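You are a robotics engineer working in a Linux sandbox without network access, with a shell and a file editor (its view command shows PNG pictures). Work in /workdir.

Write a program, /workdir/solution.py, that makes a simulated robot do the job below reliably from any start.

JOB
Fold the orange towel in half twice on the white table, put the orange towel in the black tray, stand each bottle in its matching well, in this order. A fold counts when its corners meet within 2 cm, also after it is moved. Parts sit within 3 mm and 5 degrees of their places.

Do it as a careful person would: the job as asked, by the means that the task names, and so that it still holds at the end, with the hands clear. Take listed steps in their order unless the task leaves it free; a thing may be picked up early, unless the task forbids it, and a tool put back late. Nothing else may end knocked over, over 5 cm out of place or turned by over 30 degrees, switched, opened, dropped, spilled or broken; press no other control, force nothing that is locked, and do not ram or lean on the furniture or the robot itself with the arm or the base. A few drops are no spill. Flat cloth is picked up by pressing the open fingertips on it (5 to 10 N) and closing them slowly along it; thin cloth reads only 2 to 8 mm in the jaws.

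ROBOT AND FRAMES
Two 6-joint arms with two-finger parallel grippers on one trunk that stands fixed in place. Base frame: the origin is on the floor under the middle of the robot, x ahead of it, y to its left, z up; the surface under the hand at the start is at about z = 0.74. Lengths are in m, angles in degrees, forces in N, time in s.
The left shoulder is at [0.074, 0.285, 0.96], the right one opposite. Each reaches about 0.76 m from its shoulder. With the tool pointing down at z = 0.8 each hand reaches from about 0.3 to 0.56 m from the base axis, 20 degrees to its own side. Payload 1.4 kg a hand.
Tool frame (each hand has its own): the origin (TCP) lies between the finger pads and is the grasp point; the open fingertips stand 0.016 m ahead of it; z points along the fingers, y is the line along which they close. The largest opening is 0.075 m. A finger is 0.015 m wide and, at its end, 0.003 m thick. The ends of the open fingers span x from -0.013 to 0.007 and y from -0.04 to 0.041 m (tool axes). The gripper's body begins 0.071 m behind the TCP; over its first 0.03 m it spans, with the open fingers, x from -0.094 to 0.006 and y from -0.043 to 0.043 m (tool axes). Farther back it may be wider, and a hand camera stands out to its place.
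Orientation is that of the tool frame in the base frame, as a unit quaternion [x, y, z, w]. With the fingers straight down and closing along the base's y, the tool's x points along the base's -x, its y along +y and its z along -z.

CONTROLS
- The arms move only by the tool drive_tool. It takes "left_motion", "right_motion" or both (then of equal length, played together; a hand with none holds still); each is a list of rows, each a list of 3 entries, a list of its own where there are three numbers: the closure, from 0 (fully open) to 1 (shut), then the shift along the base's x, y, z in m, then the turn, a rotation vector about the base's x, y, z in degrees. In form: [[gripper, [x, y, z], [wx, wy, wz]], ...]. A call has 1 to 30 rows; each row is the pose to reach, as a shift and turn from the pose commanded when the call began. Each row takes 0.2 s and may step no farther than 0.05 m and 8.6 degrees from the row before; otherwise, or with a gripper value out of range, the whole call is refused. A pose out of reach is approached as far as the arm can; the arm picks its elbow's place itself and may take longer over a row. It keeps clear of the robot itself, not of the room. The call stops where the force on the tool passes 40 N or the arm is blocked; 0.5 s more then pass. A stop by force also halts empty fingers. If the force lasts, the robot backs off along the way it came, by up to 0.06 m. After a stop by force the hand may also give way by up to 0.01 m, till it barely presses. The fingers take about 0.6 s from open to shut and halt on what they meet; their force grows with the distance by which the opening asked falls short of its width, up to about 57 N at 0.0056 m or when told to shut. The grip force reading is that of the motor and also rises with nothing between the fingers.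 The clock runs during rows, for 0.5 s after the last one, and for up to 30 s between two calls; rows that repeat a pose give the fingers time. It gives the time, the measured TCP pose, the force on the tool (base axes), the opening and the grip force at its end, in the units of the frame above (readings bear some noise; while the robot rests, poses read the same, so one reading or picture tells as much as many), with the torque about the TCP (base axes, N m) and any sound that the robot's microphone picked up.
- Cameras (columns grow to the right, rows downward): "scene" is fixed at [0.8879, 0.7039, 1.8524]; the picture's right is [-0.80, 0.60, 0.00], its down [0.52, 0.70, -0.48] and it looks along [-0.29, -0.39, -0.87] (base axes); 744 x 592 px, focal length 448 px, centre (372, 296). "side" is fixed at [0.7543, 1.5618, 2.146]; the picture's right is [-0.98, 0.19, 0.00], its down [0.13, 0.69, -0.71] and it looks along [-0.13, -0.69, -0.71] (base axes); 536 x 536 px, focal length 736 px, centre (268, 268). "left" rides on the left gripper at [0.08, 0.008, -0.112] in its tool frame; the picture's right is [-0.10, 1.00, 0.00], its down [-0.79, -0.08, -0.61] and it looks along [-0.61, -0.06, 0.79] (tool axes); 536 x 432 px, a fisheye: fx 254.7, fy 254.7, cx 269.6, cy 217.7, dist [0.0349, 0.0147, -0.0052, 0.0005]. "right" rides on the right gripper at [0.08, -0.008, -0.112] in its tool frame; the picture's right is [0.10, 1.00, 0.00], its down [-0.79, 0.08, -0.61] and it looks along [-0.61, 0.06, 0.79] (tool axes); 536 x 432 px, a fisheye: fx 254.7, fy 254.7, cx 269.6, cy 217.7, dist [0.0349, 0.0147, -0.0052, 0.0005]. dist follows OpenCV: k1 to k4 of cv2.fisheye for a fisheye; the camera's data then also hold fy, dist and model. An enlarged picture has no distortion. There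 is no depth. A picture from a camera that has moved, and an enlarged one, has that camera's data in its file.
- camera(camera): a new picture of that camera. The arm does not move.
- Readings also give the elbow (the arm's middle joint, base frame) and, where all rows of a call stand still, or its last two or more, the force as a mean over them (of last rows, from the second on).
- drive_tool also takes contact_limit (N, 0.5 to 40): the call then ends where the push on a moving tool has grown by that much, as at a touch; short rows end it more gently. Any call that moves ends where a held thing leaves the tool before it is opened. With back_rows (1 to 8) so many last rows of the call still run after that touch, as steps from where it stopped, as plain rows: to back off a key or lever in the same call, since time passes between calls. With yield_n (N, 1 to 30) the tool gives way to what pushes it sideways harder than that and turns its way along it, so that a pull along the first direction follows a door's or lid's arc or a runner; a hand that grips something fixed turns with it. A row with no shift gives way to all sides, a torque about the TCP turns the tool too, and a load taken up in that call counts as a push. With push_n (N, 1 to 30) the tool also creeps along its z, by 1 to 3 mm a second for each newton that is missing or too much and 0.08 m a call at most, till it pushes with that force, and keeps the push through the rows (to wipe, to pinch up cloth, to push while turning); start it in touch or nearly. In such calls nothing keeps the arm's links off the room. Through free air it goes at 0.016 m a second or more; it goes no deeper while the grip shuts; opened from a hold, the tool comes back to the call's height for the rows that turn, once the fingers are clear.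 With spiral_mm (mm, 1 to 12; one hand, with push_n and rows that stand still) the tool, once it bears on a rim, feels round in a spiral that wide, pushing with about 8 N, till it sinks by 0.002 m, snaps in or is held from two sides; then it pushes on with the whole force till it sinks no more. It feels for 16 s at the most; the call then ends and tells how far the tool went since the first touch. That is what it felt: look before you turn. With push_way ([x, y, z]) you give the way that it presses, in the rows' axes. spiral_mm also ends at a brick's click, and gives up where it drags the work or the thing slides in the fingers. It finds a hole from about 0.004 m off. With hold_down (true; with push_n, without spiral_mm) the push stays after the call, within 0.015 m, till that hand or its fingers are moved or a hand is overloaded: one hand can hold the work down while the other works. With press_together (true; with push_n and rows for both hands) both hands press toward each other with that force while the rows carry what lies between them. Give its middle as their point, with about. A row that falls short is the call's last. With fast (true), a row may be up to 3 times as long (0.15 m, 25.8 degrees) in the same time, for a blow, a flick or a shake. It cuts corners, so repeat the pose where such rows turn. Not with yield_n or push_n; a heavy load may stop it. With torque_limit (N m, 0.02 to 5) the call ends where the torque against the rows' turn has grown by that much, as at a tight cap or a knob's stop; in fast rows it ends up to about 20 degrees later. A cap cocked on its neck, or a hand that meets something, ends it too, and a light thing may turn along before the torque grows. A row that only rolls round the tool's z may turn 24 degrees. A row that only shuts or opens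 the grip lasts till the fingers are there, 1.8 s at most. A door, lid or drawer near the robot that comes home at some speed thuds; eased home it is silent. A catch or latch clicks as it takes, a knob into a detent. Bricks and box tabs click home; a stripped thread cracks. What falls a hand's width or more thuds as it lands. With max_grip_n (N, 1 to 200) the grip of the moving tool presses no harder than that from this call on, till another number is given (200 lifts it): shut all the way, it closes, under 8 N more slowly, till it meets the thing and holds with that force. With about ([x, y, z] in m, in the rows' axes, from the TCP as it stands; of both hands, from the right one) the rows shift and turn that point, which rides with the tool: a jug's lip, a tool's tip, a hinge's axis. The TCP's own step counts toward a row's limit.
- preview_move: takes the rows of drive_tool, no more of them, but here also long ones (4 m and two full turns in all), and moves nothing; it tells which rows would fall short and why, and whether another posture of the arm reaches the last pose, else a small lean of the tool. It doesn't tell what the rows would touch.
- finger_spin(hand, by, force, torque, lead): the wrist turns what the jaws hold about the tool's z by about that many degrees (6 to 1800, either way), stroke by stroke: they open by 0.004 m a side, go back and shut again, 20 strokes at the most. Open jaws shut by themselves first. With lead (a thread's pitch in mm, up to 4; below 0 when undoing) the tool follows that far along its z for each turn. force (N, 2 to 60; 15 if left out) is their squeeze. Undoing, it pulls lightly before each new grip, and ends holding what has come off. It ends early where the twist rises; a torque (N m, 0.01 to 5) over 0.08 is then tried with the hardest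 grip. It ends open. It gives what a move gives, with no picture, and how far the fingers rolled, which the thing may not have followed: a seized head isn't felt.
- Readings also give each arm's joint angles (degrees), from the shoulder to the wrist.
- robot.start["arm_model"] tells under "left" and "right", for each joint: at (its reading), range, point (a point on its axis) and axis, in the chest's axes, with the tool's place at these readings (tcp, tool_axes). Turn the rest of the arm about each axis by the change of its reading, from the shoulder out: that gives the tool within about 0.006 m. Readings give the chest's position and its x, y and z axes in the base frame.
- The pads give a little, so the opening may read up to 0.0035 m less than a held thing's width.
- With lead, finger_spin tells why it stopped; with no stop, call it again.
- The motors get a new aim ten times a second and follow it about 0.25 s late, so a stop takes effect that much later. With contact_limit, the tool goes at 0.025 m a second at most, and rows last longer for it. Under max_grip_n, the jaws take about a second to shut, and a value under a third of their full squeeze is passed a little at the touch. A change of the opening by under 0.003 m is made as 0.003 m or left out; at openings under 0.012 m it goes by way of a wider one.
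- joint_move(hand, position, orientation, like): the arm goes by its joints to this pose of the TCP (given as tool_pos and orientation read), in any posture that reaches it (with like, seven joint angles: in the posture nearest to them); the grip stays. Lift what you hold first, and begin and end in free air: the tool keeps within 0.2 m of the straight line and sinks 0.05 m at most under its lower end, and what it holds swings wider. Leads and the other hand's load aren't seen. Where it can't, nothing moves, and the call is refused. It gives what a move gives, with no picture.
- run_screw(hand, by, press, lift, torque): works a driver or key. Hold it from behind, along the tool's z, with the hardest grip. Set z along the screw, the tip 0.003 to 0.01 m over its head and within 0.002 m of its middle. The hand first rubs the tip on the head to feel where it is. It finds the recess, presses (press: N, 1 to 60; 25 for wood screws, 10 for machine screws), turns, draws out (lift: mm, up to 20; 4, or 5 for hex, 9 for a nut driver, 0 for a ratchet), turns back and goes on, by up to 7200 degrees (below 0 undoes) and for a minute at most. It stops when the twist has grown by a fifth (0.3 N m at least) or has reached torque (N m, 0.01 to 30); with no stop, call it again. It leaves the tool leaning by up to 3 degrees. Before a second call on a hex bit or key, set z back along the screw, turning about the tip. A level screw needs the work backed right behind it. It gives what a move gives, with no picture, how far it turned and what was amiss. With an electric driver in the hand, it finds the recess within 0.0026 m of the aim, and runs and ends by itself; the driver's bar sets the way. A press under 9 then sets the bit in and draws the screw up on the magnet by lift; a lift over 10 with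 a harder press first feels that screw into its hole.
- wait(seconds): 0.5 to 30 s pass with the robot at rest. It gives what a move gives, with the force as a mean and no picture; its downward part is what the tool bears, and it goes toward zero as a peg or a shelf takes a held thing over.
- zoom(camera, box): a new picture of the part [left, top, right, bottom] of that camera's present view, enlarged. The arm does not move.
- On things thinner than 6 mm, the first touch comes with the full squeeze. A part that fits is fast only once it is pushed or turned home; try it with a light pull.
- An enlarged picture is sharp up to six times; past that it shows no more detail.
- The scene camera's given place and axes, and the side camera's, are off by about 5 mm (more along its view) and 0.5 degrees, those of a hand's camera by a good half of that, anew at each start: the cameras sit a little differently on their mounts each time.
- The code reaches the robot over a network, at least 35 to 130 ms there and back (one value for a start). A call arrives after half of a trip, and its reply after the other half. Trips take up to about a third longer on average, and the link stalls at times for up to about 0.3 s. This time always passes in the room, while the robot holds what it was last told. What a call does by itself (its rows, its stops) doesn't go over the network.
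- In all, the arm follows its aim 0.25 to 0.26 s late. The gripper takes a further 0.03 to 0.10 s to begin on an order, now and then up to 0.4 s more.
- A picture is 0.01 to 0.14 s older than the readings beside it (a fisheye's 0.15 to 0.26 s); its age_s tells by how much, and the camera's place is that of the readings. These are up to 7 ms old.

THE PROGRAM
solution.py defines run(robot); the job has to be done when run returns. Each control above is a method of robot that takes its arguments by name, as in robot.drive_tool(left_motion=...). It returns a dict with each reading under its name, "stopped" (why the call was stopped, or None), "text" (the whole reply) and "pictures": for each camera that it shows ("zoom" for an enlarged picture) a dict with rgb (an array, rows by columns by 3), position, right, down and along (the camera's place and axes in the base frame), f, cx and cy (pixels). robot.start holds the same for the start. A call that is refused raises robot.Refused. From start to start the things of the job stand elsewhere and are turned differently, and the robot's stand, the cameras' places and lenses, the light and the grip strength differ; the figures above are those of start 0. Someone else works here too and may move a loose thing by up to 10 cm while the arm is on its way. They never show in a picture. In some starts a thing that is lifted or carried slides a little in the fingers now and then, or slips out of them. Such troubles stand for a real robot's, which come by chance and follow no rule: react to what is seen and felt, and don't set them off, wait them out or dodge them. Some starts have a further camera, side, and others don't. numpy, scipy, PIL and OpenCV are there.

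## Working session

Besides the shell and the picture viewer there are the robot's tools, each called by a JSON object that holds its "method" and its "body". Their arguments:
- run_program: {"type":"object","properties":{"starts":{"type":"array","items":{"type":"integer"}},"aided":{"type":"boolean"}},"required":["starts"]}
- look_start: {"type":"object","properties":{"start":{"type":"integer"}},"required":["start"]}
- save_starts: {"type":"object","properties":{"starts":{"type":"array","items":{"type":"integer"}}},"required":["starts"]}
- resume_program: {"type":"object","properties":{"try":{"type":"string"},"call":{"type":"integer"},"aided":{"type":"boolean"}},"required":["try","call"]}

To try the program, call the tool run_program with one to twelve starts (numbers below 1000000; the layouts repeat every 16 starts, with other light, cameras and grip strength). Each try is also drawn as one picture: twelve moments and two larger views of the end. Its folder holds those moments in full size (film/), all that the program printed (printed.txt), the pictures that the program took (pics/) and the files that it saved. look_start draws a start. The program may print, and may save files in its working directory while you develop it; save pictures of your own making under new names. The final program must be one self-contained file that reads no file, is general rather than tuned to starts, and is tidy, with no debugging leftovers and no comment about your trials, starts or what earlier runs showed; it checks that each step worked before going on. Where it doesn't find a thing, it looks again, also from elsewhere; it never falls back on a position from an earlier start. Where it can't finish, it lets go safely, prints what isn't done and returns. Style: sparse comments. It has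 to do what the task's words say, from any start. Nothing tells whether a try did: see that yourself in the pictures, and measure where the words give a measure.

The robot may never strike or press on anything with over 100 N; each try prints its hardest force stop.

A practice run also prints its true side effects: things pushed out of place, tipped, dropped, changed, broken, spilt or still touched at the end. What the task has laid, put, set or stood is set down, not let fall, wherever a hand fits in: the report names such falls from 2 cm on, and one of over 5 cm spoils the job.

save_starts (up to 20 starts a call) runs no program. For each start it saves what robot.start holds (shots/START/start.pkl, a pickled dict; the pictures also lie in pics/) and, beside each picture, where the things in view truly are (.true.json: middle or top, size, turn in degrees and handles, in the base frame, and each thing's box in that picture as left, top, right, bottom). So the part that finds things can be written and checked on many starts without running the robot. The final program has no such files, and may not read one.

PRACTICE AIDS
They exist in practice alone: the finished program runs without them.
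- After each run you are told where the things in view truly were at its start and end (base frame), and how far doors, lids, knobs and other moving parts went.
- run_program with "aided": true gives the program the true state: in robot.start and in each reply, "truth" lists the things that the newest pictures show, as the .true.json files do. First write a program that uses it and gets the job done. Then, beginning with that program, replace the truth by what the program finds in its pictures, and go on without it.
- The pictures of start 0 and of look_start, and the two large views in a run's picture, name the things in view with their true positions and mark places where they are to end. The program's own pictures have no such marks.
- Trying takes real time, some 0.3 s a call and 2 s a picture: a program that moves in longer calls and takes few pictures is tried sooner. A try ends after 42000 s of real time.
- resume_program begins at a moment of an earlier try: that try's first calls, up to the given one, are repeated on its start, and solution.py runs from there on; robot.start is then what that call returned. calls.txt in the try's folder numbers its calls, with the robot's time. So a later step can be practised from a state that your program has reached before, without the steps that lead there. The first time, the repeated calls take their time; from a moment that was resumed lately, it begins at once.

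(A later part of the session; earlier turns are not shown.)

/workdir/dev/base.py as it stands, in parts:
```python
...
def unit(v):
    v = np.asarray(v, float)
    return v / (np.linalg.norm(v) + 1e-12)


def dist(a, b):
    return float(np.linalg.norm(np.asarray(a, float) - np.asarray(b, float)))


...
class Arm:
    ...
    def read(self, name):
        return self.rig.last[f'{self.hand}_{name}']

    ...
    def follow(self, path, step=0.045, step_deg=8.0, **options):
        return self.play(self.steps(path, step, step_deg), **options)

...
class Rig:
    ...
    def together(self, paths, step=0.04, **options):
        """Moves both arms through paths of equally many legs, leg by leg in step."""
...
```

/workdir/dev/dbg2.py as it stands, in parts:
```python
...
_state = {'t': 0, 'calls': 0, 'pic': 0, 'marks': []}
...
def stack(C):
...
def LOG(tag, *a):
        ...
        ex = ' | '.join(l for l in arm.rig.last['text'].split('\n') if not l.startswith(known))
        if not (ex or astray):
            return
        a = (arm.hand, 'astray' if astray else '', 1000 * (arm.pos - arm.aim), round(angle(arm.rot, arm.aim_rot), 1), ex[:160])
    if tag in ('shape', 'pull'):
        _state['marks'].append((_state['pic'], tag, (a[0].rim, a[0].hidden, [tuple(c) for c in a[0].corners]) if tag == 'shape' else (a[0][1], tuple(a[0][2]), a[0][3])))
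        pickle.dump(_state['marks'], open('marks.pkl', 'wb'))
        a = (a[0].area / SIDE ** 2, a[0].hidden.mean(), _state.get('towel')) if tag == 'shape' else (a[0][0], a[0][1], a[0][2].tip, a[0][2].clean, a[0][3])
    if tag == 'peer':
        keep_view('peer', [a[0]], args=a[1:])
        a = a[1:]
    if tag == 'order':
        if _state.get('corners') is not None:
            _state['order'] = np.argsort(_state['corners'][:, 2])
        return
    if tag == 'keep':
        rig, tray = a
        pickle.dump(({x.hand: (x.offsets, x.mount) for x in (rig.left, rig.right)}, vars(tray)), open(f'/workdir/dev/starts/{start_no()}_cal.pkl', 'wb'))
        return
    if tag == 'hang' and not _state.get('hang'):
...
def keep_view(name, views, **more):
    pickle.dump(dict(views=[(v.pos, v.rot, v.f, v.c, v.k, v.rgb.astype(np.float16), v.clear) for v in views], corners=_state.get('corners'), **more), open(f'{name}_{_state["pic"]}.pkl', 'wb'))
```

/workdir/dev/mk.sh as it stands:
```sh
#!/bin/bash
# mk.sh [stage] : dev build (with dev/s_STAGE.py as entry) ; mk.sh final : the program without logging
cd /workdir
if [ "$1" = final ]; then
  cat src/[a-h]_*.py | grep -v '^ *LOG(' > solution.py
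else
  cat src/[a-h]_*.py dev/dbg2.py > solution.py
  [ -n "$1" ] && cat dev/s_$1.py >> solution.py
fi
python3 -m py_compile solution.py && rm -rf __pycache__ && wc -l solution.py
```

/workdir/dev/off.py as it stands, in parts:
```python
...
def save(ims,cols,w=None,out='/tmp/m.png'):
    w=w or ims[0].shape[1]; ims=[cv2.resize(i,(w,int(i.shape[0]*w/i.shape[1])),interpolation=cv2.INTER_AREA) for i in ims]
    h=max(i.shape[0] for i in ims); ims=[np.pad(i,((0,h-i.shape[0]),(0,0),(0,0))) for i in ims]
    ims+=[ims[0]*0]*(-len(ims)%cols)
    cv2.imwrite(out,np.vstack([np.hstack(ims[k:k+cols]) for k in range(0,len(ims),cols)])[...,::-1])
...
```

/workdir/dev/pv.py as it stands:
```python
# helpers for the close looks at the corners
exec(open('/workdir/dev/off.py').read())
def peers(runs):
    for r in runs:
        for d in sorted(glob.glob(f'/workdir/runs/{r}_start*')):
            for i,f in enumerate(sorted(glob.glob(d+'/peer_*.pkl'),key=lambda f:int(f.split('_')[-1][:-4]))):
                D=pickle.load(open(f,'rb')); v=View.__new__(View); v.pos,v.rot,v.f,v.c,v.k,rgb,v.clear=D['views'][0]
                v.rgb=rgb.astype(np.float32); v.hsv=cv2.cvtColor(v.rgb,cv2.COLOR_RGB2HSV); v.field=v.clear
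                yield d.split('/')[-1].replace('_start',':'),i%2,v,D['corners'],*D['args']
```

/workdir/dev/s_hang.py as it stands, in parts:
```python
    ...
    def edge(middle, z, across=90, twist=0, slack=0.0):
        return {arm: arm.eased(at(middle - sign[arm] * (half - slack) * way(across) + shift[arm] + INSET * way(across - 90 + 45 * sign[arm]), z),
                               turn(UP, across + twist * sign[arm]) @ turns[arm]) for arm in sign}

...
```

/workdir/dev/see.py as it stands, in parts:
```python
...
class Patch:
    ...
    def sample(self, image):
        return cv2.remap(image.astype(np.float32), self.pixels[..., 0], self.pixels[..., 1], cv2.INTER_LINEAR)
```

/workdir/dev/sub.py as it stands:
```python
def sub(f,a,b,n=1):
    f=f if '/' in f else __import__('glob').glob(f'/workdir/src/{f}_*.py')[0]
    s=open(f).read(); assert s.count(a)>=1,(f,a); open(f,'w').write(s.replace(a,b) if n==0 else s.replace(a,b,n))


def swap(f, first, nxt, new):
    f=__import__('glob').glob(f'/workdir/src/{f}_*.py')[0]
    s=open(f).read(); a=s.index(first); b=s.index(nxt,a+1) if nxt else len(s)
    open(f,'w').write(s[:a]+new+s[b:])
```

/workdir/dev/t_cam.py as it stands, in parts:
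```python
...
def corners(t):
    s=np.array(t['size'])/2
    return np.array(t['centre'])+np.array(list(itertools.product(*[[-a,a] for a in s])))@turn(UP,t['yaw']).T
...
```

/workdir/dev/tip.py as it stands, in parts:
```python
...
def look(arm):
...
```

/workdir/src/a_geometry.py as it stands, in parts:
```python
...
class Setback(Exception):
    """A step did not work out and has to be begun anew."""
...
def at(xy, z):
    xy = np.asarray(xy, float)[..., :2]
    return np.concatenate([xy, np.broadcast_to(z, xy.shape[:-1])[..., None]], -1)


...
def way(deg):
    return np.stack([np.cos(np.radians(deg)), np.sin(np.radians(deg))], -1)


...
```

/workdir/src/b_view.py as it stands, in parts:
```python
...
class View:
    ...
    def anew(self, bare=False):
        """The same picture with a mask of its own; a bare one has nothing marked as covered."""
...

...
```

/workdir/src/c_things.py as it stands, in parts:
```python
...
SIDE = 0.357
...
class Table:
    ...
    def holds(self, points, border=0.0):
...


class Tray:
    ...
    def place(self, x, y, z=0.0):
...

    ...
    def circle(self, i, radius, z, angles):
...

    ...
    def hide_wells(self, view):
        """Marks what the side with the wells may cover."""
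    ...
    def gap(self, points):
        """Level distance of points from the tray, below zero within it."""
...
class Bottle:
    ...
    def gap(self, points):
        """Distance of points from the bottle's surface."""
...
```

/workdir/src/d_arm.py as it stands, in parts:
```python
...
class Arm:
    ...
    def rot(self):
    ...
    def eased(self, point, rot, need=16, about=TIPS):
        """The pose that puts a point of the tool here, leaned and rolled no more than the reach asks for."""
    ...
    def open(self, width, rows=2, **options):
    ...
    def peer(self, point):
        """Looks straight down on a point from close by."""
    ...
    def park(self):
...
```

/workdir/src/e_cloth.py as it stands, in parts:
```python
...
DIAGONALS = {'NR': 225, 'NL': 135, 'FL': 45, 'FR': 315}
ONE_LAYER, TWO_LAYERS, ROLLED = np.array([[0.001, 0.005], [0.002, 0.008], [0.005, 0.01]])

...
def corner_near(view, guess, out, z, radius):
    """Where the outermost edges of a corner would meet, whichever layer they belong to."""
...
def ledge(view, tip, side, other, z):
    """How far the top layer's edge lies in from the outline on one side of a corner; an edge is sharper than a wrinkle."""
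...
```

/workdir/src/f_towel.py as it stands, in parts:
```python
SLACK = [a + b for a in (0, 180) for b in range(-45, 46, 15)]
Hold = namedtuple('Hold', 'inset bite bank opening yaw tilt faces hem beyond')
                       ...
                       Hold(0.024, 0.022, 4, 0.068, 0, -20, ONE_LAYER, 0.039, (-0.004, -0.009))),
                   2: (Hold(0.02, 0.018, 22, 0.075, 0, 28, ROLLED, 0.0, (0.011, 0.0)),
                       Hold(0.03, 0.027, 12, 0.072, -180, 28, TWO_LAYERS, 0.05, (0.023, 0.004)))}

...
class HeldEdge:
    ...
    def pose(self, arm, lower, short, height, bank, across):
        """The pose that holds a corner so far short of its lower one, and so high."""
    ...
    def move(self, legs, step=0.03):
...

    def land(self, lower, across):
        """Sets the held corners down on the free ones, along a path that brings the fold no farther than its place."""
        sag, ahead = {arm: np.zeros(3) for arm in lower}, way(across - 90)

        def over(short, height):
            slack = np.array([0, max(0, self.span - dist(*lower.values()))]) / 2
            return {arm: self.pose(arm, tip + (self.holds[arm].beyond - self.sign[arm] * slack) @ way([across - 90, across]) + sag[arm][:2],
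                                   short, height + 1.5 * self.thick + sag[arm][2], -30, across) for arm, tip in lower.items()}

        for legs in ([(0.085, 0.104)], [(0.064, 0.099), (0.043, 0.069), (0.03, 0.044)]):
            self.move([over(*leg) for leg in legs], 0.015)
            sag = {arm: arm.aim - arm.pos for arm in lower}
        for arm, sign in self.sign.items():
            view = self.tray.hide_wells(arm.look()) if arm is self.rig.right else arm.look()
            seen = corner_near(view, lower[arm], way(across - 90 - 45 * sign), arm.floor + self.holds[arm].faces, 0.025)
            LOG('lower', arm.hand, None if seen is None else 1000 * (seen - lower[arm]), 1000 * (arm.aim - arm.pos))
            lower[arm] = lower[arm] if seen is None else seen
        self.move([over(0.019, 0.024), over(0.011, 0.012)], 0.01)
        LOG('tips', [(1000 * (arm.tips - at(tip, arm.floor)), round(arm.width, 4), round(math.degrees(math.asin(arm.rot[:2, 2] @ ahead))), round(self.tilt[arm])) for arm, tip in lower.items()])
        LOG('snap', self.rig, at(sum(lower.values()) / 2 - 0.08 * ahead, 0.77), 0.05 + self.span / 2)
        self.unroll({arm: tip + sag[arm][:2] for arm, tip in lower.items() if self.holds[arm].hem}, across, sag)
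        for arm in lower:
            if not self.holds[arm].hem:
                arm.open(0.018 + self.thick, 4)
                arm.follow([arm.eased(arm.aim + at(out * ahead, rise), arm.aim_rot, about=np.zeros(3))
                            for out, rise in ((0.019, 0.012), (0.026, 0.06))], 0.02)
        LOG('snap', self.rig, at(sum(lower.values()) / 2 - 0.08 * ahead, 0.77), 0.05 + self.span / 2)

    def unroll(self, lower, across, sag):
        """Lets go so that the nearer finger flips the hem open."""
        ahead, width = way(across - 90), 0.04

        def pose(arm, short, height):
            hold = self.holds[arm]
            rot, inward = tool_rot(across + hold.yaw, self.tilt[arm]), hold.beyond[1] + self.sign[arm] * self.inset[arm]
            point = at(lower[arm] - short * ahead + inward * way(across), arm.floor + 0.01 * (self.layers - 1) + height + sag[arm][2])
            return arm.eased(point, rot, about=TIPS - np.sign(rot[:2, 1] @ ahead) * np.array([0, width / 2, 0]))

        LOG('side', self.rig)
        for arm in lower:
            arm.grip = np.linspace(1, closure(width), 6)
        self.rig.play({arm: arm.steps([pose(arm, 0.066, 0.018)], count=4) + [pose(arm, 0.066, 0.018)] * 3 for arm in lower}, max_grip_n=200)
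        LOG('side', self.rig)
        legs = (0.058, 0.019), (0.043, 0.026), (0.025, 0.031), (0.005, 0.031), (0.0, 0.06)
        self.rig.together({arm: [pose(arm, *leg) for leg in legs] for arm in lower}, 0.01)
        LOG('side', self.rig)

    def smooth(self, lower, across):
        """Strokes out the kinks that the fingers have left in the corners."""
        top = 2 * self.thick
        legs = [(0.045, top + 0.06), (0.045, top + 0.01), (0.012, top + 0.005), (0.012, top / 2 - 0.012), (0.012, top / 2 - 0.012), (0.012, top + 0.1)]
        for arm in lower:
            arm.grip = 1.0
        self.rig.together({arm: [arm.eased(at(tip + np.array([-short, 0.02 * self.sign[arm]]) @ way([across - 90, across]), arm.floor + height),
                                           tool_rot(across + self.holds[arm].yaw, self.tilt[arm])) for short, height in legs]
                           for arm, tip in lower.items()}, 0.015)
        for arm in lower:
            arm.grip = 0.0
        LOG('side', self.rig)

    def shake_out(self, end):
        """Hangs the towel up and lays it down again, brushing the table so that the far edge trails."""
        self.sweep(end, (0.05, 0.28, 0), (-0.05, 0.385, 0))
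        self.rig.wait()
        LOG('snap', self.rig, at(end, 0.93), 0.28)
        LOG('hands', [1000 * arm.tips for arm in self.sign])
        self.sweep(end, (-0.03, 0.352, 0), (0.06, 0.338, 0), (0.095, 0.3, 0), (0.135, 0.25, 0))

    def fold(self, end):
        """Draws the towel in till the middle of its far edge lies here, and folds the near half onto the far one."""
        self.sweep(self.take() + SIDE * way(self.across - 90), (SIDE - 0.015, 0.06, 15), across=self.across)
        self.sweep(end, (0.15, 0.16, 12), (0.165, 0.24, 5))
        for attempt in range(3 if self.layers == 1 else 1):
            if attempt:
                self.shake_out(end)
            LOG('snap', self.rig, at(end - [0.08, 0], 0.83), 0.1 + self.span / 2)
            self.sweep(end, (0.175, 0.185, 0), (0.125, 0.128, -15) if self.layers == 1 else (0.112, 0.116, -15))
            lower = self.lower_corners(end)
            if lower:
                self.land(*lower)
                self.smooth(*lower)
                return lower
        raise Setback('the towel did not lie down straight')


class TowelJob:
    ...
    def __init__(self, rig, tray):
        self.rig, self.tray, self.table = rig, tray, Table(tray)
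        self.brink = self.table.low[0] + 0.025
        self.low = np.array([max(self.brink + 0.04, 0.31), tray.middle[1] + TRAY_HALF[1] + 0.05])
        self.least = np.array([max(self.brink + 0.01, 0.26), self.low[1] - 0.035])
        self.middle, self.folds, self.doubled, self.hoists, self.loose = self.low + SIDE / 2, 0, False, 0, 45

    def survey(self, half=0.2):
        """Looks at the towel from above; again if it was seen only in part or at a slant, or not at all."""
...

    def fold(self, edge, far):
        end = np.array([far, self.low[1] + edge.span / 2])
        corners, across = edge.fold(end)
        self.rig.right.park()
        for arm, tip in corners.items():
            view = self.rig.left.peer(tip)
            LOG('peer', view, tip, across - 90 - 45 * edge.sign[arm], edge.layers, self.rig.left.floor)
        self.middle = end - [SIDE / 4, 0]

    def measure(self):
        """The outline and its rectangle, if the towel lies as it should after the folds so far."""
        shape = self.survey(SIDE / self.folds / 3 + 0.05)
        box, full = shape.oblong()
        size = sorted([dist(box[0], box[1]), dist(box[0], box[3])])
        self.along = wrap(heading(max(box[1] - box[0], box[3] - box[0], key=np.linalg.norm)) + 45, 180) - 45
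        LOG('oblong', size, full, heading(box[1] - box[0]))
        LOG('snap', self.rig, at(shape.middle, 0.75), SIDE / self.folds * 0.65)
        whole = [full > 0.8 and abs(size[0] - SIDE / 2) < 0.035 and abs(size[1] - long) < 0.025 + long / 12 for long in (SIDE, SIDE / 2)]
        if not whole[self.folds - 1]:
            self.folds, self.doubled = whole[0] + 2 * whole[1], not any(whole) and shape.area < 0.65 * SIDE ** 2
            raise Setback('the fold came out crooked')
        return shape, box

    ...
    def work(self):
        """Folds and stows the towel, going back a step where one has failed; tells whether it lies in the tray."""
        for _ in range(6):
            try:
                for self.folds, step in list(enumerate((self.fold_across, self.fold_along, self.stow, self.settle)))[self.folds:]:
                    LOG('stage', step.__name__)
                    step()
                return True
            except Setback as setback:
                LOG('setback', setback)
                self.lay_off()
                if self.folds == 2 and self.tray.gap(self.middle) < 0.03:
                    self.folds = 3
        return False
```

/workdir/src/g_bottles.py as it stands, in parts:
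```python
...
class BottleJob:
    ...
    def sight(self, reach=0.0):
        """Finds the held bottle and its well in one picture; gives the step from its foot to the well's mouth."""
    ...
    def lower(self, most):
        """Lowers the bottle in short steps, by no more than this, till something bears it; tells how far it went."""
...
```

```bash
cd /workdir && cat > dev/pw.py <<'E'
# pw.py LAYERS RUNS: whole folded towel from the close look at the right corner; x up, y left
exec(open('/workdir/dev/pv.py').read())
ims=[]
for name,i,v,C,tip,out,layers,floor in peers(sys.argv[3:]):
    if layers!=int(sys.argv[1]) or i!=int(sys.argv[2]): continue
    a,b=way(out+45),way(out-45)
    if i: a,b=b,a
    u=np.arange(0.04,-0.11,-0.0004); w=np.arange(-0.11,0.04,0.0004)[::-1 if i else 1]
    g=at(tip+u[:,None,None]*a+w[None,:,None]*b,floor+.012*layers)
    im=np.ascontiguousarray((np.clip(v.sample(v.rgb,g),0,1.2)/1.2*255).astype(np.uint8))
    cv2.circle(im,(100 if i else 275,100),3,(0,255,255),-1); cv2.line(im,(10,20),(60,20),(0,0,255),2)
    cv2.putText(im,name,(70,25),0,.6,(0,0,255),1); ims.append(im)
save(ims,4)
E
python3 dev/pw.py 2 0 146
```

```text
(no output)
```

View /tmp/m.png

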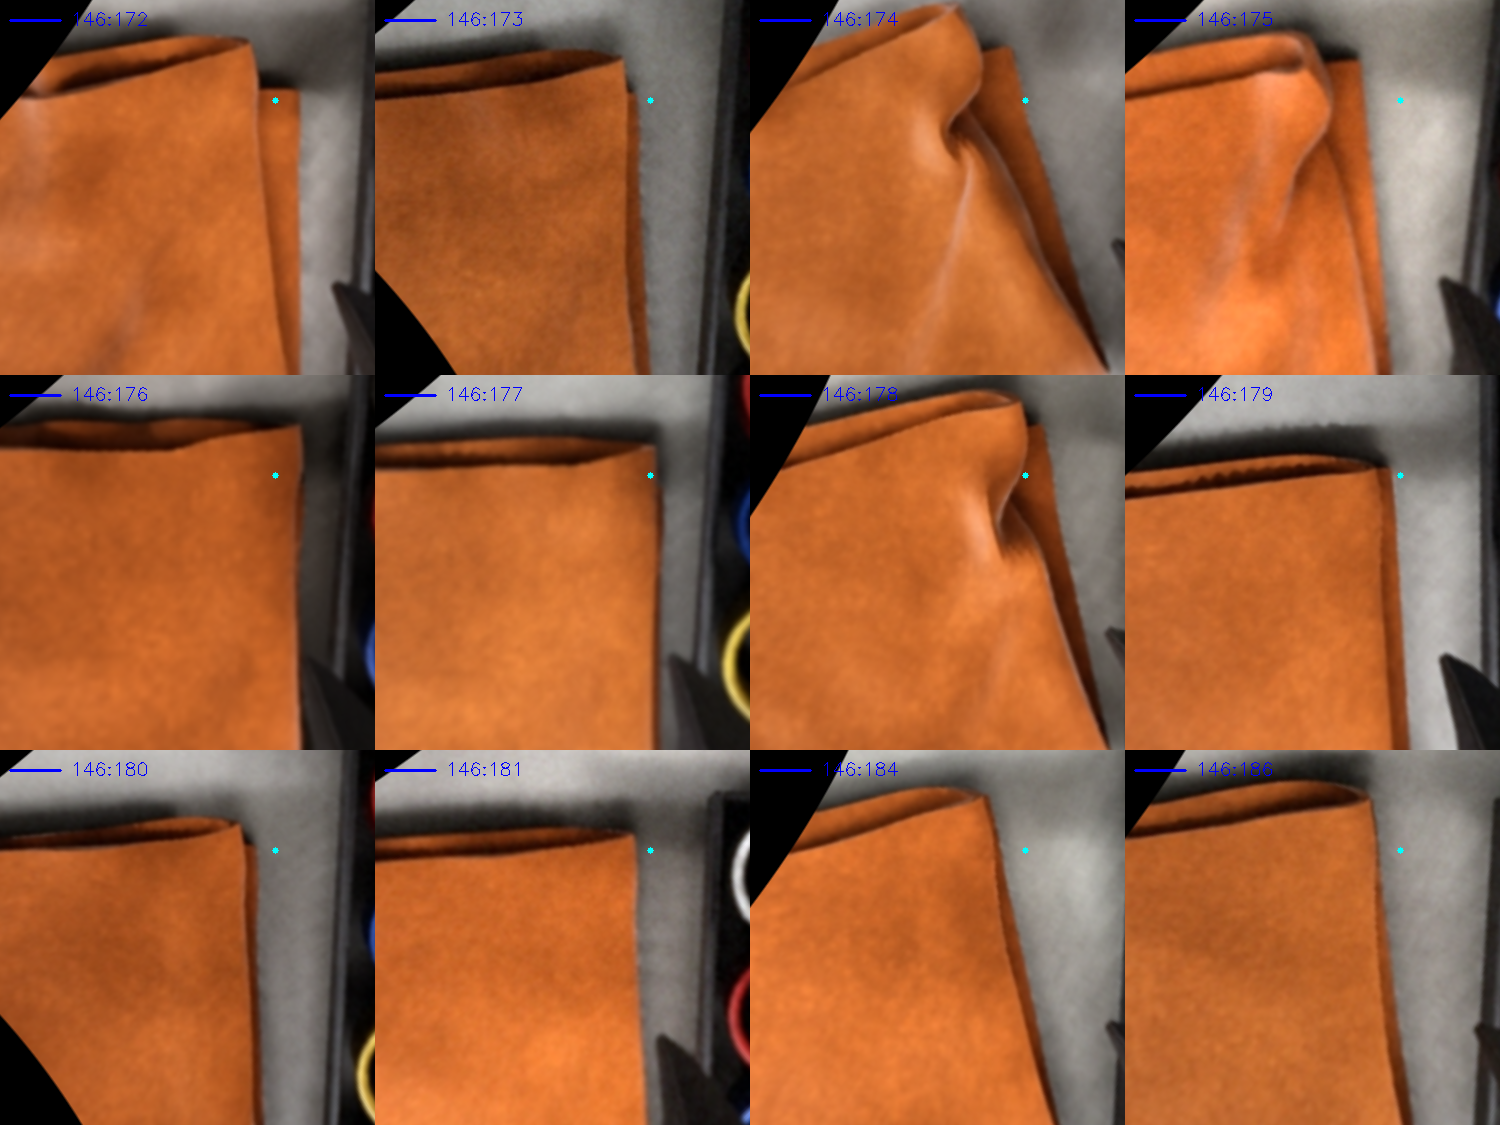

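```bash
cd /workdir && python3 dev/f3.py 145 146 | tail -26 && python3 dev/f1.py 145 146 | tail -8 && python3 dev/pw.py 2 1 146
```

```text
145:167   9 |   4, -5   2,  1  -3,  1 | 187 190 0.94 ; 186 187 0.95 | end 8
146:179   9 |   7,  1   7,  0  -0,  5 | 189 189 0.95 ; 187 188 0.95 | end 11
146:172   9 |   1,  3   7,  5  -2,  6 | 190 194 0.91 ; 183 191 0.94 | end 14
145:164   9 |   8, -1   8, -4   0,  1 | 188 190 0.94 ; 191 191 0.93 | end 11
145:169   9 |   8,  3   8, -0   1, -4 | 189 189 0.93 ; 186 190 0.94 | end 12
146:180   9 |   8, -4   4,  1   2, -2 | 184 192 0.93 ; 184 194 0.93 | end 16
145:160  10 |   5, -4   2,  2  -4, -2 | 189 192 0.94 ; 185 187 0.96 | end 15
145:166  10 |   7, -0  10, -2   4, -4 | 186 192 0.93 ; 189 191 0.92 | end 13
145:165  12 |   8, -4   7,-10   3, -3 | 190 190 0.94 ; 188 191 0.96 ; 188 193 0.95 | end 14
145:171  12 |   6,-10   6, -3  -0, -8 | 191 194 0.91 ; 189 193 0.94 | end 10
146:181  12 |   9, -1  11, -5   7,-10 | 188 193 0.94 ; 189 190 0.94 ; 189 193 0.94 | end 14
146:175  13 |   2, -4   7, -8   1,  3 | 193 194 0.92 ; 190 190 0.94 ; 191 191 0.94 | end 18
145:170  14 |   1, -0   9,-10  -1, -5 | 192 194 0.91 ; 191 192 0.93 ; 190 193 0.94 | end 13
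145:162  14 |   2,  2   8, -2  -4,  5 | 185 194 0.95 ; 187 187 0.95 ; 187 189 0.95 | end 14
146:174  15 |   3,  2  13, -7   7,  3 | 188 189 0.93 ; 189 191 0.92 | end 18
146:184  15 |   2,  1  10, -9  -4, -2 | 187 194 0.95 ; 188 193 0.94 | end 15
146:178  16 |   2,  5  16, -0   7,  3 | 189 194 0.93 ; 187 192 0.95 ; 190 193 0.95 | end 13
145:163  17 |   5,  2   8,  3  -7, -4 | 186 196 0.94 ; 187 189 0.94 | end 14
146:173  17 |  10, -4  17, -1   8,-11 | 186 189 0.94 ; 187 192 0.95 | end 15
146:177  17 |  14, -8  17,  1  10,-11 | 188 192 0.94 ; 188 192 0.95 | end 16
146:186  17 |  10, -7  13,-12   6, -7 | 186 200 0.92 ; 191 192 0.94 ; 189 194 0.94 | end 16
145:161  21 |  11, -4  14,  2   9,-19 | 188 194 0.93 ; 188 189 0.94 | end 18
145:168  27 |   0,  9  24, -4  -0,  7 | 188 205 0.91 ; 188 204 0.91 | end 27
146:176  31 |  12,  3  31, -4  21, -9 | 191 196 0.94 ; 187 194 0.94 | end 31
mean [ 6.1 -1.1 10.9 -2.7  2.4 -2.8] sd [3.8 4.3 6.5 4.5 6.  6.3]
146:176 tilt   7  -1 ins 24 22 shut   7   3 w 4.7 4.7 | held  -48  -11  13   -49  -19  13 | R    4  -15  10  L    6  -16  12 z 743.0 743.0 head 91.3 seen 90.8 
146:177 tilt  20  -1 ins 27 22 shut   8  10 w 4.6 12.1 | held  -53   -7   9   -51  -13  13 | R   -7  -15   4  L   10  -18  10 z 744.0 744.0 head 90.6 seen 90.2 
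146:178 tilt  28  -1 ins 26 21 shut   8   9 w 4.6 5.9 | held  -46   -6  11   -58   -4  17 | R    2   -1  12  L    2   -8   8 z 747.0 745.0 head 86.3 seen 89.6 
146:179 tilt  16  -1 ins 26 21 shut   7   8 w 4.5 4.3 | held  -47   -7   7   -51  -13  18 | R    0   -7  10  L   -2  -14   8 z 748.0 746.0 head 88.1 seen 90.2 
146:180 tilt  24  -1 ins 28 21 shut   9  10 w 4.6 4.4 | held  -51   -8   9   -53  -13  19 | R   -3   -6   5  L    2  -13  11 z 750.0 743.0 head 89.0 seen 91.0 
146:181 tilt   3  -1 ins 24 22 shut   9   5 w 4.5 4.5 | held  -47  -10  10   -49  -16  16 | R   -1   -7  12  L    2  -16  10 z 745.0 744.0 head 89.2 seen 91.8 
146:184 tilt  32  -1 ins 28 21 shut   6  11 w 4.3 5.8 | held  -48   -9   7   -48  -19  28 | R    1   -2  10  L   -1   -6   5 z 748.0 744.0 head 91.1 seen 91.5 
146:186 tilt  31  -1 ins 28 24 shut   5  12 w 5.3 3.9 | held  -53   -5  16   -48  -19  10 | R   -7   -9  13  L    4  -17   5 z 743.0 747.0 head 95.4 seen 90.0 
```

View /tmp/m.png

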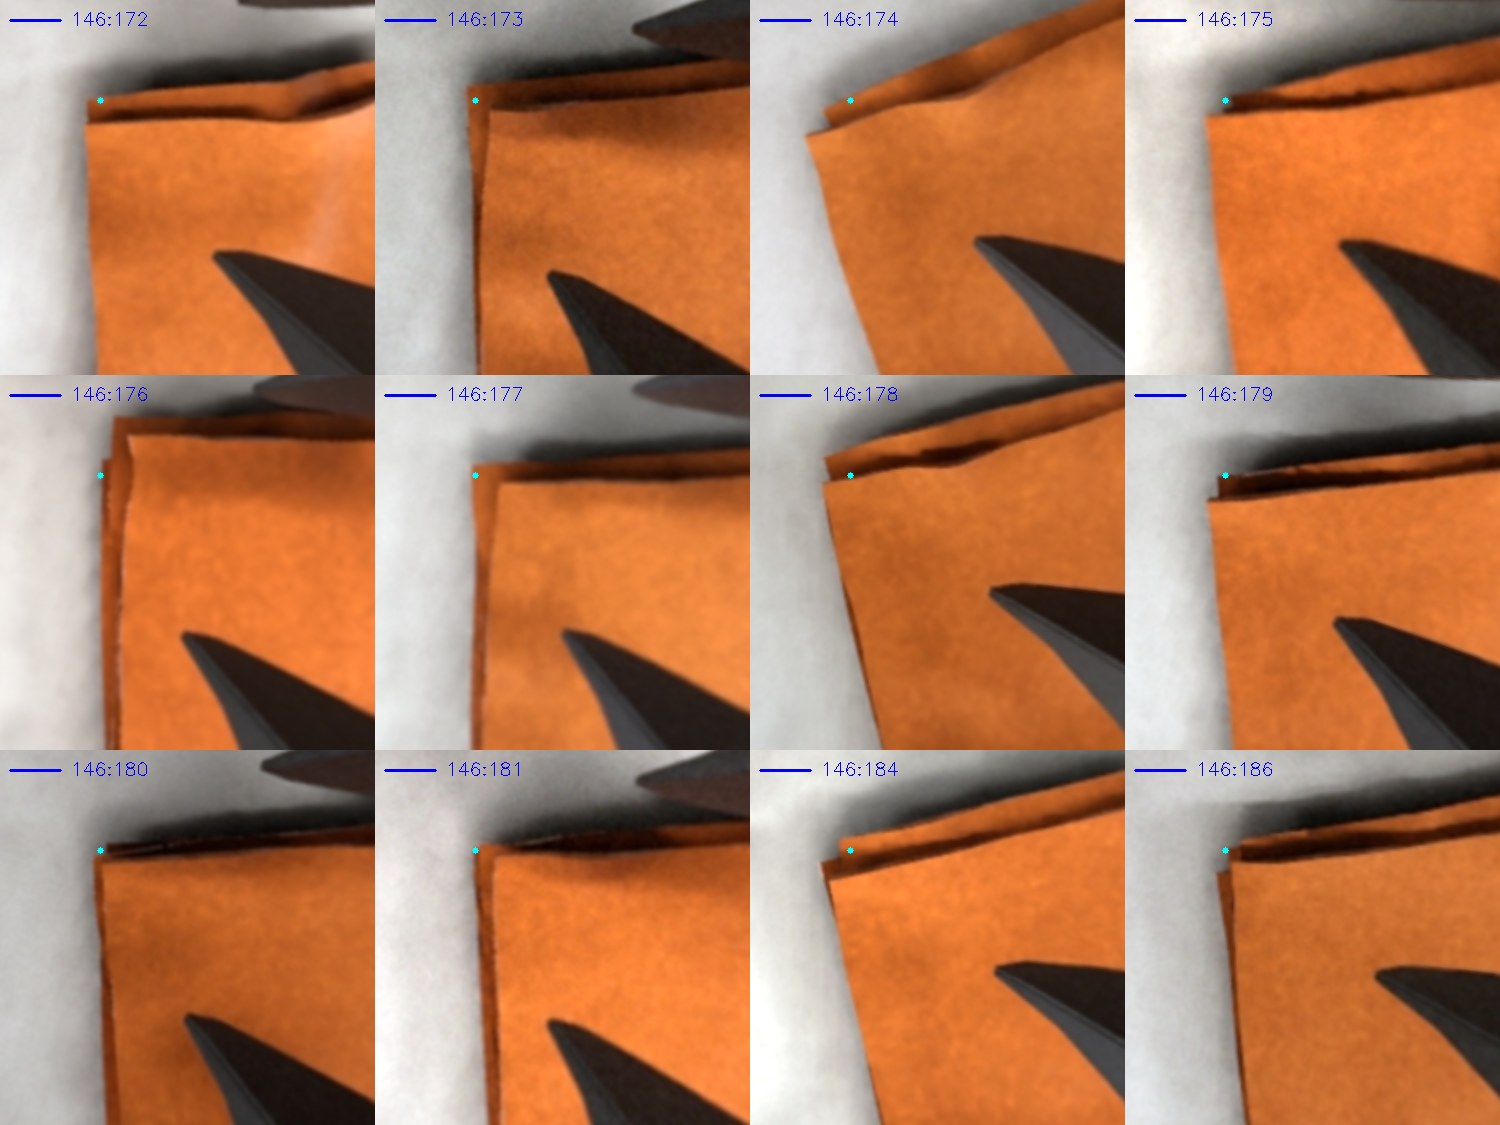

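```bash
cd /workdir && python3 - <<'E'
exec(open('dev/sub.py').read())
sub('f',"ROLLED, 0.0, (0.011, 0.0))","ROLLED, 0.0, (0.002, -0.001))")
sub('f',"0.05, (0.023, 0.004))","0.05, (0.022, 0.004))")
swap('f','    def land(self','    def unroll','''    def sight(self, lower, across, radius, folded=False):
        """The far corners that the hands see from close by."""
        seen = {}
        for arm, sign in self.sign.items():
            view = self.tray.hide_wells(arm.look()) if arm is self.rig.right else arm.look()
            faces = arm.floor + self.holds[arm].faces + [0, LAYER * self.layers * folded]
            seen[arm] = corner_near(view, lower[arm], way(across - 90 - 45 * sign), faces, radius)
            LOG('view', 'sight', view, lower[arm], across - 90 - 45 * sign, self.layers, faces)
            LOG('lower', arm.hand, None if seen[arm] is None else 1000 * (seen[arm] - lower[arm]), 1000 * (arm.aim - arm.pos))
        return {arm: tip for arm, tip in seen.items() if tip is not None}

    def land(self, lower, across):
        """Sets the held corners down on the free ones, along a path that brings the fold no farther than its place.

        Gives how far the outline has grown at each corner, as seen from the same pose before and after.
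        """
        sag, ahead = {arm: np.zeros(3) for arm in lower}, way(across - 90)

        def over(short, height):
            slack = np.array([0, max(0, self.span - dist(*lower.values()))]) / 2
            return {arm: self.pose(arm, tip + (self.holds[arm].beyond - self.sign[arm] * slack) @ way([across - 90, across]) + sag[arm][:2],
                                   short, height + 1.5 * self.thick + sag[arm][2], -30, across) for arm, tip in lower.items()}

        for legs in ([(0.085, 0.104)], [(0.064, 0.099), (0.043, 0.069), (0.03, 0.044)]):
            approach = [over(*leg) for leg in legs]
            self.move(approach, 0.015)
            sag = {arm: arm.aim - arm.pos for arm in lower}
        before = self.sight(lower, across, 0.025)
        lower.update(before)
        self.move([over(0.019, 0.024), over(0.011, 0.012)], 0.01)
        LOG('tips', [(1000 * (arm.tips - at(tip, arm.floor)), round(arm.width, 4), round(math.degrees(math.asin(arm.rot[:2, 2] @ ahead))), round(self.tilt[arm])) for arm, tip in lower.items()])
        LOG('snap', self.rig, at(sum(lower.values()) / 2 - 0.08 * ahead, 0.77), 0.05 + self.span / 2)
        self.unroll({arm: tip + sag[arm][:2] for arm, tip in lower.items() if self.holds[arm].hem}, across, sag)
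        for arm in lower:
            if not self.holds[arm].hem:
                arm.open(0.018 + self.thick, 4)
                arm.follow([arm.eased(arm.aim + at(out * ahead, rise), arm.aim_rot, about=np.zeros(3))
                            for out, rise in ((0.019, 0.012), (0.026, 0.06))], 0.02)
        LOG('snap', self.rig, at(sum(lower.values()) / 2 - 0.08 * ahead, 0.77), 0.05 + self.span / 2)
        self.smooth(lower, across)
        self.rig.together({arm: [leg[arm] for leg in approach] for arm in lower}, 0.015)
        after = self.sight(lower, across, 0.045, True)
        self.rig.together({arm: [over(0.04, 0.12)[arm]] for arm in lower})
        return {arm: (after[arm] - before[arm]) @ ahead for arm in before.keys() & after.keys()}

''')
sub('f','''                           for arm, tip in lower.items()}, 0.015)
        for arm in lower:
            arm.grip = 0.0
''','''                           for arm, tip in lower.items()}, 0.015)
''')
sub('f','''    def shake_out(self''','''    def gap(self, lower, across, grown):
        """How far apart the layers' corners lie, at the worse end of the edge."""
        gaps, z = [], self.rig.left.floor + 2 * LAYER * self.layers
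        self.rig.right.park()
        for arm, sign in self.sign.items():
            view, sides = self.rig.left.peer(lower[arm]), way([across - 90, across - 90 - 90 * sign])
            LOG('view', 'peer', view, lower[arm], across - 90 - 45 * sign, self.layers, self.rig.left.floor)
            tip = corner_near(view, lower[arm], unit(sides.sum(0)), [z, z], 0.06)
            along, aside = (1, 1) if tip is None else (ledge(view, tip, *pair, z) for pair in (sides, sides[::-1]))
            gaps.append(math.hypot(max(along, grown.get(arm, 0) + 0.005 * (self.holds[arm].faces is TWO_LAYERS)), aside))
            LOG('gap', arm.hand, 1000 * np.array([along, aside, grown.get(arm, np.nan), gaps[-1]]))
        return max(gaps)

    def shake_out(self''')
sub('f','''and folds the near half onto the far one."""''','''folds the near half onto the far one and gives the corners' gap."""''')
sub('f','lies here, folds','lies here, folds')
sub('f','''                self.land(*lower)
                self.smooth(*lower)
                return lower
''','''                return self.gap(*lower, self.land(*lower))
''')
swap('f','    def fold(self, edge','    def measure','''    def fold(self, edge, far):
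        """Makes a fold; where its corners don't meet, the towel has to be spread anew."""
        end = np.array([far, self.low[1] + edge.span / 2])
        self.gaps[edge.layers], self.middle = edge.fold(end), end - [SIDE / 4, 0]
        if self.gaps[edge.layers] > MEET and self.refolds:
            self.folds, self.doubled, self.refolds = 0, True, self.refolds - 1
            raise Setback('the corners do not meet')

''')
sub('f','''self.low + SIDE / 2, 0, False, 0, 45
''','''self.low + SIDE / 2, 0, False, 0, 45
        self.gaps, self.refolds = {}, 3
''')
sub('f','for _ in range(6):\n            try:','for _ in range(9):\n            try:')
sub('f','SLACK = [','MEET = 0.02\nSLACK = [')
sub('e','ONE_LAYER, TWO','LAYER = 0.006\nONE_LAYER, TWO')
sub('dev/dbg2.py','''    if tag == 'peer':
        keep_view('peer', [a[0]], args=a[1:])
        a = a[1:]
''','''    if tag == 'view':
        return keep_view(a[0], [a[1]], args=a[2:])
    if tag == 'gap' and _state.get('corners') is not None:
        a = (*a, stack(_state['corners']))
''')
E
grep -n "lies here" src/f_towel.py; bash dev/mk.sh; df -h /workdir | tail -1
```

```text
179:        """Draws the towel in till the middle of its far edge lies here, folds the near half onto the far one and gives the corners' gap."""
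2182 solution.py
/dev/vda        252G  2.7G   79G   4% /
```

```bash
cd /workdir && cat src/c_things.py
```

```text
SIZES = {'green': (0.021, 0.09), 'yellow': (0.020, 0.10), 'blue': (0.018, 0.10), 'red': (0.020, 0.11), 'white': (0.021, 0.11)}
CAP_RADIUS, CAP_HEIGHT, NECK = 0.0127, 0.022, 0.034
TRAY_HALF, RIM, WELL_DEPTH = np.array([0.14, 0.155]), 0.03, 0.026
WELL_PITCH, WELL_ROW, BAY, BAY_HALF = 0.0536, 0.119, -0.033, np.array([0.134, 0.116])
SIDE = 0.357


def hide_hand(view, pos, rot, width):
    for side in (1, -1):
        view.hide(pos + ((FINGER + [0, width / 2, 0]) * [1, side, 1]) @ rot.T, 0.03)
    view.hide(pos + np.array([[0.006, y, z] for y in (-0.055, 0.055) for z in (-0.058, -0.08, -0.11, -0.14)]) @ rot.T)


def hide_plate(view):
    for y in np.arange(-PLATE[1], PLATE[1], 0.04):
        strip = np.array([[x, y + dy, PLATE[2]] for x in np.linspace(0, PLATE[0], 9) for dy in (0, 0.04)])
        strip = strip[unit(strip - view.pos) @ view.rot[:, 2] > 0.2]
        if len(strip) > 2:
            view.hide(strip, 0.005)


def box_rim(half, count=6):
    ends = half * np.array([[1, 1], [-1, 1], [-1, -1], [1, -1], [1, 1]])
    return np.concatenate([np.linspace(a, b, count, endpoint=False) for a, b in zip(ends, ends[1:])])


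class Table:
    """The table's top, as it extends round the place where the tray was first seen."""

    def __init__(self, tray):
        self.low, self.high = tray.middle[:2] - [0.175, 0.405], tray.middle[:2] + [0.535, 0.785]

    def holds(self, points, border=0.0):
        return ((points[..., :2] > self.low + border) & (points[..., :2] < self.high - border)).all(-1)


class Tray:
    """The tray: its middle at the height of the rim, its turn and the colours of its wells."""

    def __init__(self, middle, yaw, colours=None):
        self.middle, self.rot, self.colours = middle, turn(UP, yaw), colours

    @classmethod
    def find(cls, view, colours=None):
        """Finds the whole tray in a picture, leaning by as much as the camera is out of true."""
        black = view.tint('black')
        vivid = np.max([view.tint(name) for name in SIZES if name != 'white'], 0)
        rings = cv2.GaussianBlur(0.5 * (1 - black) + 1.5 * cv2.dilate(vivid, np.ones((5, 5))), (0, 0), 2)
        wells = np.array([[(i - 2) * WELL_PITCH + x, WELL_ROW + y, 0] for i in range(5) for x, y in 0.022 * way(np.arange(0, 360, 90))])
        best = (0.0, None, None)
        for yaw, rise in itertools.product(range(-15, 16, 5), (-0.03, 0, 0.03)):
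            rot, places = turn(UP, yaw), at(lattice((0.18, -0.36), (0.64, 0.16), 0.009), TABLE + RIM + rise)
            score = view.match([(1, black, at(box_rim(TRAY_HALF - 0.008), 0) @ rot.T), (1, rings, wells @ rot.T),
                                (-1, black, at(box_rim(TRAY_HALF + 0.016), -RIM / 2) @ rot.T)], places)
            best = max(best, (score.max(), places.reshape(-1, 3)[score.argmax()], yaw), key=lambda b: b[0])
        if best[0] < 0.6:
            return None
        tray = cls(best[1], best[2], colours)
        for spread in (0.02, 0.015, 0.008):
            tray.refine(view, tray.sides(view), spread, 0.04)
        if colours is None:
            circles = [tray.circle(i, 0.023, 0, np.arange(0, 360, 15)) for i in range(5)]
            tints = {name: view.sample(view.tint(name), circles).mean(1) for name in SIZES}
            tray.colours = max(itertools.permutations(SIZES), key=lambda order: sum(tints[n][i] for i, n in enumerate(order)))
            if min(tints[n][i] for i, n in enumerate(tray.colours)) < 0.2:
                return None
        whole = tray.refine(view, tray.sides(view) + tray.rings(), 0.004, 0.02) > 0.7
        return tray if whole or colours and tray.refine(view, tray.sides(view), 0.002, 0.01) > 0.75 else None

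    def levelled(self):
        return Tray(at(self.middle, TABLE + RIM), heading(self.rot[:, 0]), self.colours)

    @property
    def outline(self):
        return at(self.middle[:2] + box_rim(TRAY_HALF, 3), TABLE + RIM)

    def place(self, x, y, z=0.0):
        return self.middle + self.rot @ [x, y, z]

    def well(self, colour):
        return self.place((self.colours.index(colour) - 2) * WELL_PITCH, WELL_ROW)

    def circle(self, i, radius, z, angles):
        return self.place((i - 2) * WELL_PITCH, WELL_ROW) + at(radius * way(angles), z) @ self.rot.T

    def rings(self):
        angles, lines = np.linspace(0, 360, 25), []
        for name in SIZES:
            i, radius = self.colours.index(name), SIZES[name][0]
            lines += [(self.circle(i, radius + 0.0053, 0, angles), 1), (self.circle(i, radius + 0.001, -0.002, -angles), 1)]
        return lines

    def sides(self, view):
        ends = box_rim(TRAY_HALF, 1)
        eye = (view.pos - self.middle) @ self.rot[:, :2]
        return [(self.middle + at(np.linspace(a, b, 25)[1:-1], -RIM * ((eye - a) @ (a + b) > 0)) @ self.rot.T, -1)
                for a, b in zip(ends, np.roll(ends, -1, 0))]

    def shift_to(self, view, reach, seated):
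        """Moves the tray to where the picture best shows the colours of its wells, or the bottles that stand in them."""
        shifts, angles = at(lattice((-reach, -reach), (reach, reach), 0.002), 0).reshape(-1, 3), np.arange(0, 360, 30)
        parts = [(weight, image, bottle.foot + points[0]) for bottle in seated
                 for weight, image, points in bottle.pattern(view, bottle.foot[None], UP, WELL_DEPTH)]
        for name in set(SIZES) - {bottle.colour for bottle in seated}:
            i, tint, radius = self.colours.index(name), view.tint(name), SIZES[name][0]
            parts += [(1, tint, self.circle(i, radius + 0.003, 0, angles)), (-0.5, tint, self.circle(i, radius + 0.012, 0.01, angles))]
        self.middle = self.middle + shifts[(view.match(parts, shifts) - 2 * np.linalg.norm(shifts, axis=1)).argmax()]

    def refine(self, view, lines, spread, lean):
        """Fits some of the tray's lines to the picture and gives the share of them that was found."""
        if not lines:
            return 0.0
        pivot = np.concatenate([points for points, _ in lines]).mean(0)
        moved = lambda p, x: (p - pivot) @ cv2.Rodrigues(x[3:])[0].T + pivot + x[:3]
        x, found = view.fit(lambda x: [(moved(p, x), sign) for p, sign in lines], [spread] * 3 + [lean, lean, max(lean, 0.02)])
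        if found > 0.5:
            self.middle, self.rot = moved(self.middle, x), cv2.Rodrigues(x[3:])[0] @ self.rot
        return found

    def hide_wells(self, view):
        """Marks what the side with the wells may cover."""
        for x in np.arange(-TRAY_HALF[0], TRAY_HALF[0] - 0.01, 0.02):
            view.hide(np.array([self.place(x + dx, y) for dx in (0, 0.02) for y in (WELL_ROW, TRAY_HALF[1])]), 0.01)
        return view

    def gap(self, points):
        """Level distance of points from the tray, below zero within it."""
        return (np.abs((at(points, 0) - self.middle) @ self.rot[:, :2]) - TRAY_HALF).max(-1)


class Bottle:
    """A bottle: the middle of its foot and the way from there to its cap."""

    def __init__(self, colour, foot=None, axis=UP):
        self.colour, self.foot, self.axis = colour, foot, axis
        self.radius, self.height = SIZES[colour]

    @property
    def upright(self):
        return self.axis[2] > 0.9

    @property
    def frame(self):
        return swing(UP, self.axis) if self.upright else turn(UP, heading(self.axis)) @ turn([0, 1, 0], math.degrees(math.acos(self.axis[2])))

    def point(self, height):
        return self.foot + self.axis * height

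    def grip(self, height):
        return self.point(height) + UP * 0.003 * (not self.upright)

    def settled(self, propped):
        """The same bottle squared to the table, unless something may prop it up."""
        if self.axis[2] > (0.998 if propped else 0.9):
            return Bottle(self.colour, self.foot if propped else at(self.foot, TABLE))
        return self if propped else Bottle(self.colour, at(self.foot, TABLE + self.radius), unit(at(self.axis, 0)))

    @staticmethod
    def around(view, foot, axis, radius, heights, angles):
        """Points round the axis, angles counting from the side that faces the camera."""
        rel = view.pos - foot
        front = unit(rel - (rel @ axis)[..., None] * axis)[..., None, :]
        heights, angles = (a.reshape(-1, 1) for a in np.broadcast_arrays(np.array(heights), np.radians(angles)))
        return heights * axis + radius * (np.cos(angles) * front + np.sin(angles) * np.cross(axis, front))

    def hull(self, view):
        angles = np.arange(0, 360, 30)
        return self.foot + np.concatenate([self.around(view, self.foot, self.axis, r, z, angles) for r, z in
                                           ((self.radius, 0), (self.radius, self.height - NECK), (CAP_RADIUS, self.height))])

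    def outline(self, view, foot, axis, sunk=0.0):
        rel = view.pos - foot
        away = np.linalg.norm(np.cross(rel, axis))
        body, cap = (math.degrees(math.acos(min(0.9, r / away))) for r in (self.radius, CAP_RADIUS))
        r, top, neck, span = self.radius, self.height, self.height - CAP_HEIGHT, np.linspace
        shaft = span(sunk + 0.003, top - NECK - 0.002, 9)
        lines = [(r, shaft, body, 0), (r, shaft, -body, 0), (r, top - NECK, span(-body, body, 7), 0),
                 (CAP_RADIUS, span(neck, top, 6), cap, -1), (CAP_RADIUS, span(top, neck, 6), -cap, -1),
                 (CAP_RADIUS, top, span(cap, 360 - cap if rel @ axis > top else -cap, 11), -1),
                 (CAP_RADIUS, neck, span(-cap, cap, 9), -1)]
        if not sunk:
            lines.append((r, 0, span(-body, body if rel @ axis > 0 else body - 360, 13), 0))
        return [(foot + self.around(view, foot, axis, *line[:3]), line[3]) for line in lines]

    def pattern(self, view, feet, axis, sunk=0.0):
        """The coloured shaft, the black cap and what sets them off, for the bottle with its foot at each of these places."""
        black, tint = view.tint('black'), cv2.morphologyEx(view.tint(self.colour), cv2.MORPH_CLOSE, np.ones((7, 7)))
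        ring = lambda *args: self.around(view, feet, axis, *args)
        shaft, top = np.linspace(sunk + 0.012, self.height - NECK + 0.003, 4)[:, None], self.height
        return [(1, tint, ring(self.radius * 0.85, shaft, [-45, 0, 45])),
                (1, black, ring(CAP_RADIUS * 0.7, [[top - 0.014], [top - 0.003]], [-80, 0, 80])),
                (-0.8, black, ring(CAP_RADIUS * 1.6, [top - 0.012, top - 0.012, top + 0.008, top + 0.008], [90, -90, 150, -150])),
                (-0.1 if self.colour == 'white' else -0.5, tint, ring(self.radius * 1.4, shaft, [-90, 90]))]

    def shows(self, view, sunk=0.0):
        """How fully both shaft and cap are seen in their colours."""
        feet = self.foot[None]
        return min(view.match([part], feet, 0.35)[0] for part in self.pattern(view, feet, self.axis, sunk)[:2])

    def search(self, view, places, axes=(UP,)):
        """Yields the matches among these places with their scores, the best first."""
        places = places.reshape(-1, 3)
        feet = [places + UP * self.radius * (1 - axis[2]) - at(axis, 0) * self.height / 2 for axis in axes]
        scores = np.array([view.match(self.pattern(view, foot, axis), foot) for foot, axis in zip(feet, axes)])
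        while scores.max() > 0:
            i, j = np.unravel_index(scores.argmax(), scores.shape)
            yield scores[i, j], Bottle(self.colour, feet[i][j], axes[i])
            scores[:, np.linalg.norm(places - places[j], axis=1) < 0.03] = 0

    def refine(self, view, spread=0.005, lean=0.02, sunk=0.0):
        """Fits the outline to the picture and gives the share of it that was found."""
        across = unit(np.cross(self.axis, view.pos - self.foot))
        middle = self.point(self.height / 2)

        def pose(x):
            axis = unit(self.axis + x[3] * across + x[4] * np.cross(self.axis, across))
            return middle + x[:3] - axis * self.height / 2, axis

        return self._fit(view, pose, [spread, spread, min(spread, 0.005 + lean / 30), lean, lean], sunk)

    def refine_held(self, view, pos, rot, slack):
        """As refine, for a bottle that can only slide between the pads and swivel on them."""
        def pose(x):
            swivel = cv2.Rodrigues(rot @ [x[3], x[4], 0])[0]
            return pos + swivel @ (self.point(x[2]) - pos) + rot @ [x[0], x[1], 0], swivel @ self.axis

        return self._fit(view, pose, [0.001 + 0.0003 * slack, 0.002, 0.0015 * slack, 0.004, 0.007 * slack ** 1.6])

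    def _fit(self, view, pose, spreads, sunk=0.0):
        x, found = view.fit(lambda x: self.outline(view, *pose(x), sunk), spreads)
        if found > 0.5:
            self.foot, self.axis = pose(x)
        return found

    def gap(self, points):
        """Distance of points from the bottle's surface."""
        rel = points - self.foot
        along = rel @ self.axis
        out = np.linalg.norm(rel - along[..., None] * self.axis, axis=-1)
        gaps = [np.hypot(np.maximum(out - r, 0), np.maximum(np.maximum(along - top, -along), 0)) + np.minimum(np.maximum(out - r, along - top), 0)
                for r, top in ((self.radius, self.height - NECK + 0.004), (CAP_RADIUS, self.height))]
        return np.minimum(*gaps)
```

```bash
cd /workdir && python3 - <<'E'
exec(open('dev/sub.py').read())
sub('f','''        self.rig.together({arm: [over(0.04, 0.12)[arm]] for arm in lower})
''','')
sub('f','''        """Draws the towel in till the middle of its far edge lies here, folds the near half onto the far one and gives the corners' gap."""''','''        """Draws the towel in till the middle of its far edge lies here, folds it over and gives the gap between its corners."""''')
E
bash dev/mk.sh; python3 dev/f1.py 145 146 | sed 's/tilt.*| R/R/' | cut -c1-48 | paste - -
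```

```text
2181 solution.py
145:160 R   -4   -3   5  L    3  -15   9 z 743.0	145:161 R   -2  -10   5  L   18  -21  13 z 749.0
145:162 R   -1   -2  15  L    1  -10   5 z 743.0	145:163 R    1   -6   8  L   -2  -11  10 z 748.0
145:164 R   -2   -9   5  L   -3  -16  11 z 749.0	145:165 R   -4   -5  13  L  -13  -11   9 z 743.0
145:166 R   -2   -5  12  L    3  -12  12 z 745.0	145:167 R   -5    0   5  L    4  -13   9 z 749.0
145:168 R    4    2  14  L   -5   -9  12 z 749.0	145:169 R   -2   -7  17  L    3  -12  13 z 745.0
145:170 R   -1    1   8  L    3  -11   9 z 749.0	145:171 R  -10   -5   8  L    4  -17  12 z 745.0
146:172 R    3    3  11  L    3  -11  15 z 747.0	146:173 R   -4   -9   8  L    3  -16  15 z 743.0
146:174 R    1   -2  11  L   -4  -13  11 z 746.0	146:175 R   -4   -2   6  L   -7  -12  10 z 748.0
146:176 R    4  -15  10  L    6  -16  12 z 743.0	146:177 R   -7  -15   4  L   10  -18  10 z 744.0
146:178 R    2   -1  12  L    2   -8   8 z 747.0	146:179 R    0   -7  10  L   -2  -14   8 z 748.0
146:180 R   -3   -6   5  L    2  -13  11 z 750.0	146:181 R   -1   -7  12  L    2  -16  10 z 745.0
146:184 R    1   -2  10  L   -1   -6   5 z 748.0	146:186 R   -7   -9  13  L    4  -17   5 z 743.0
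```

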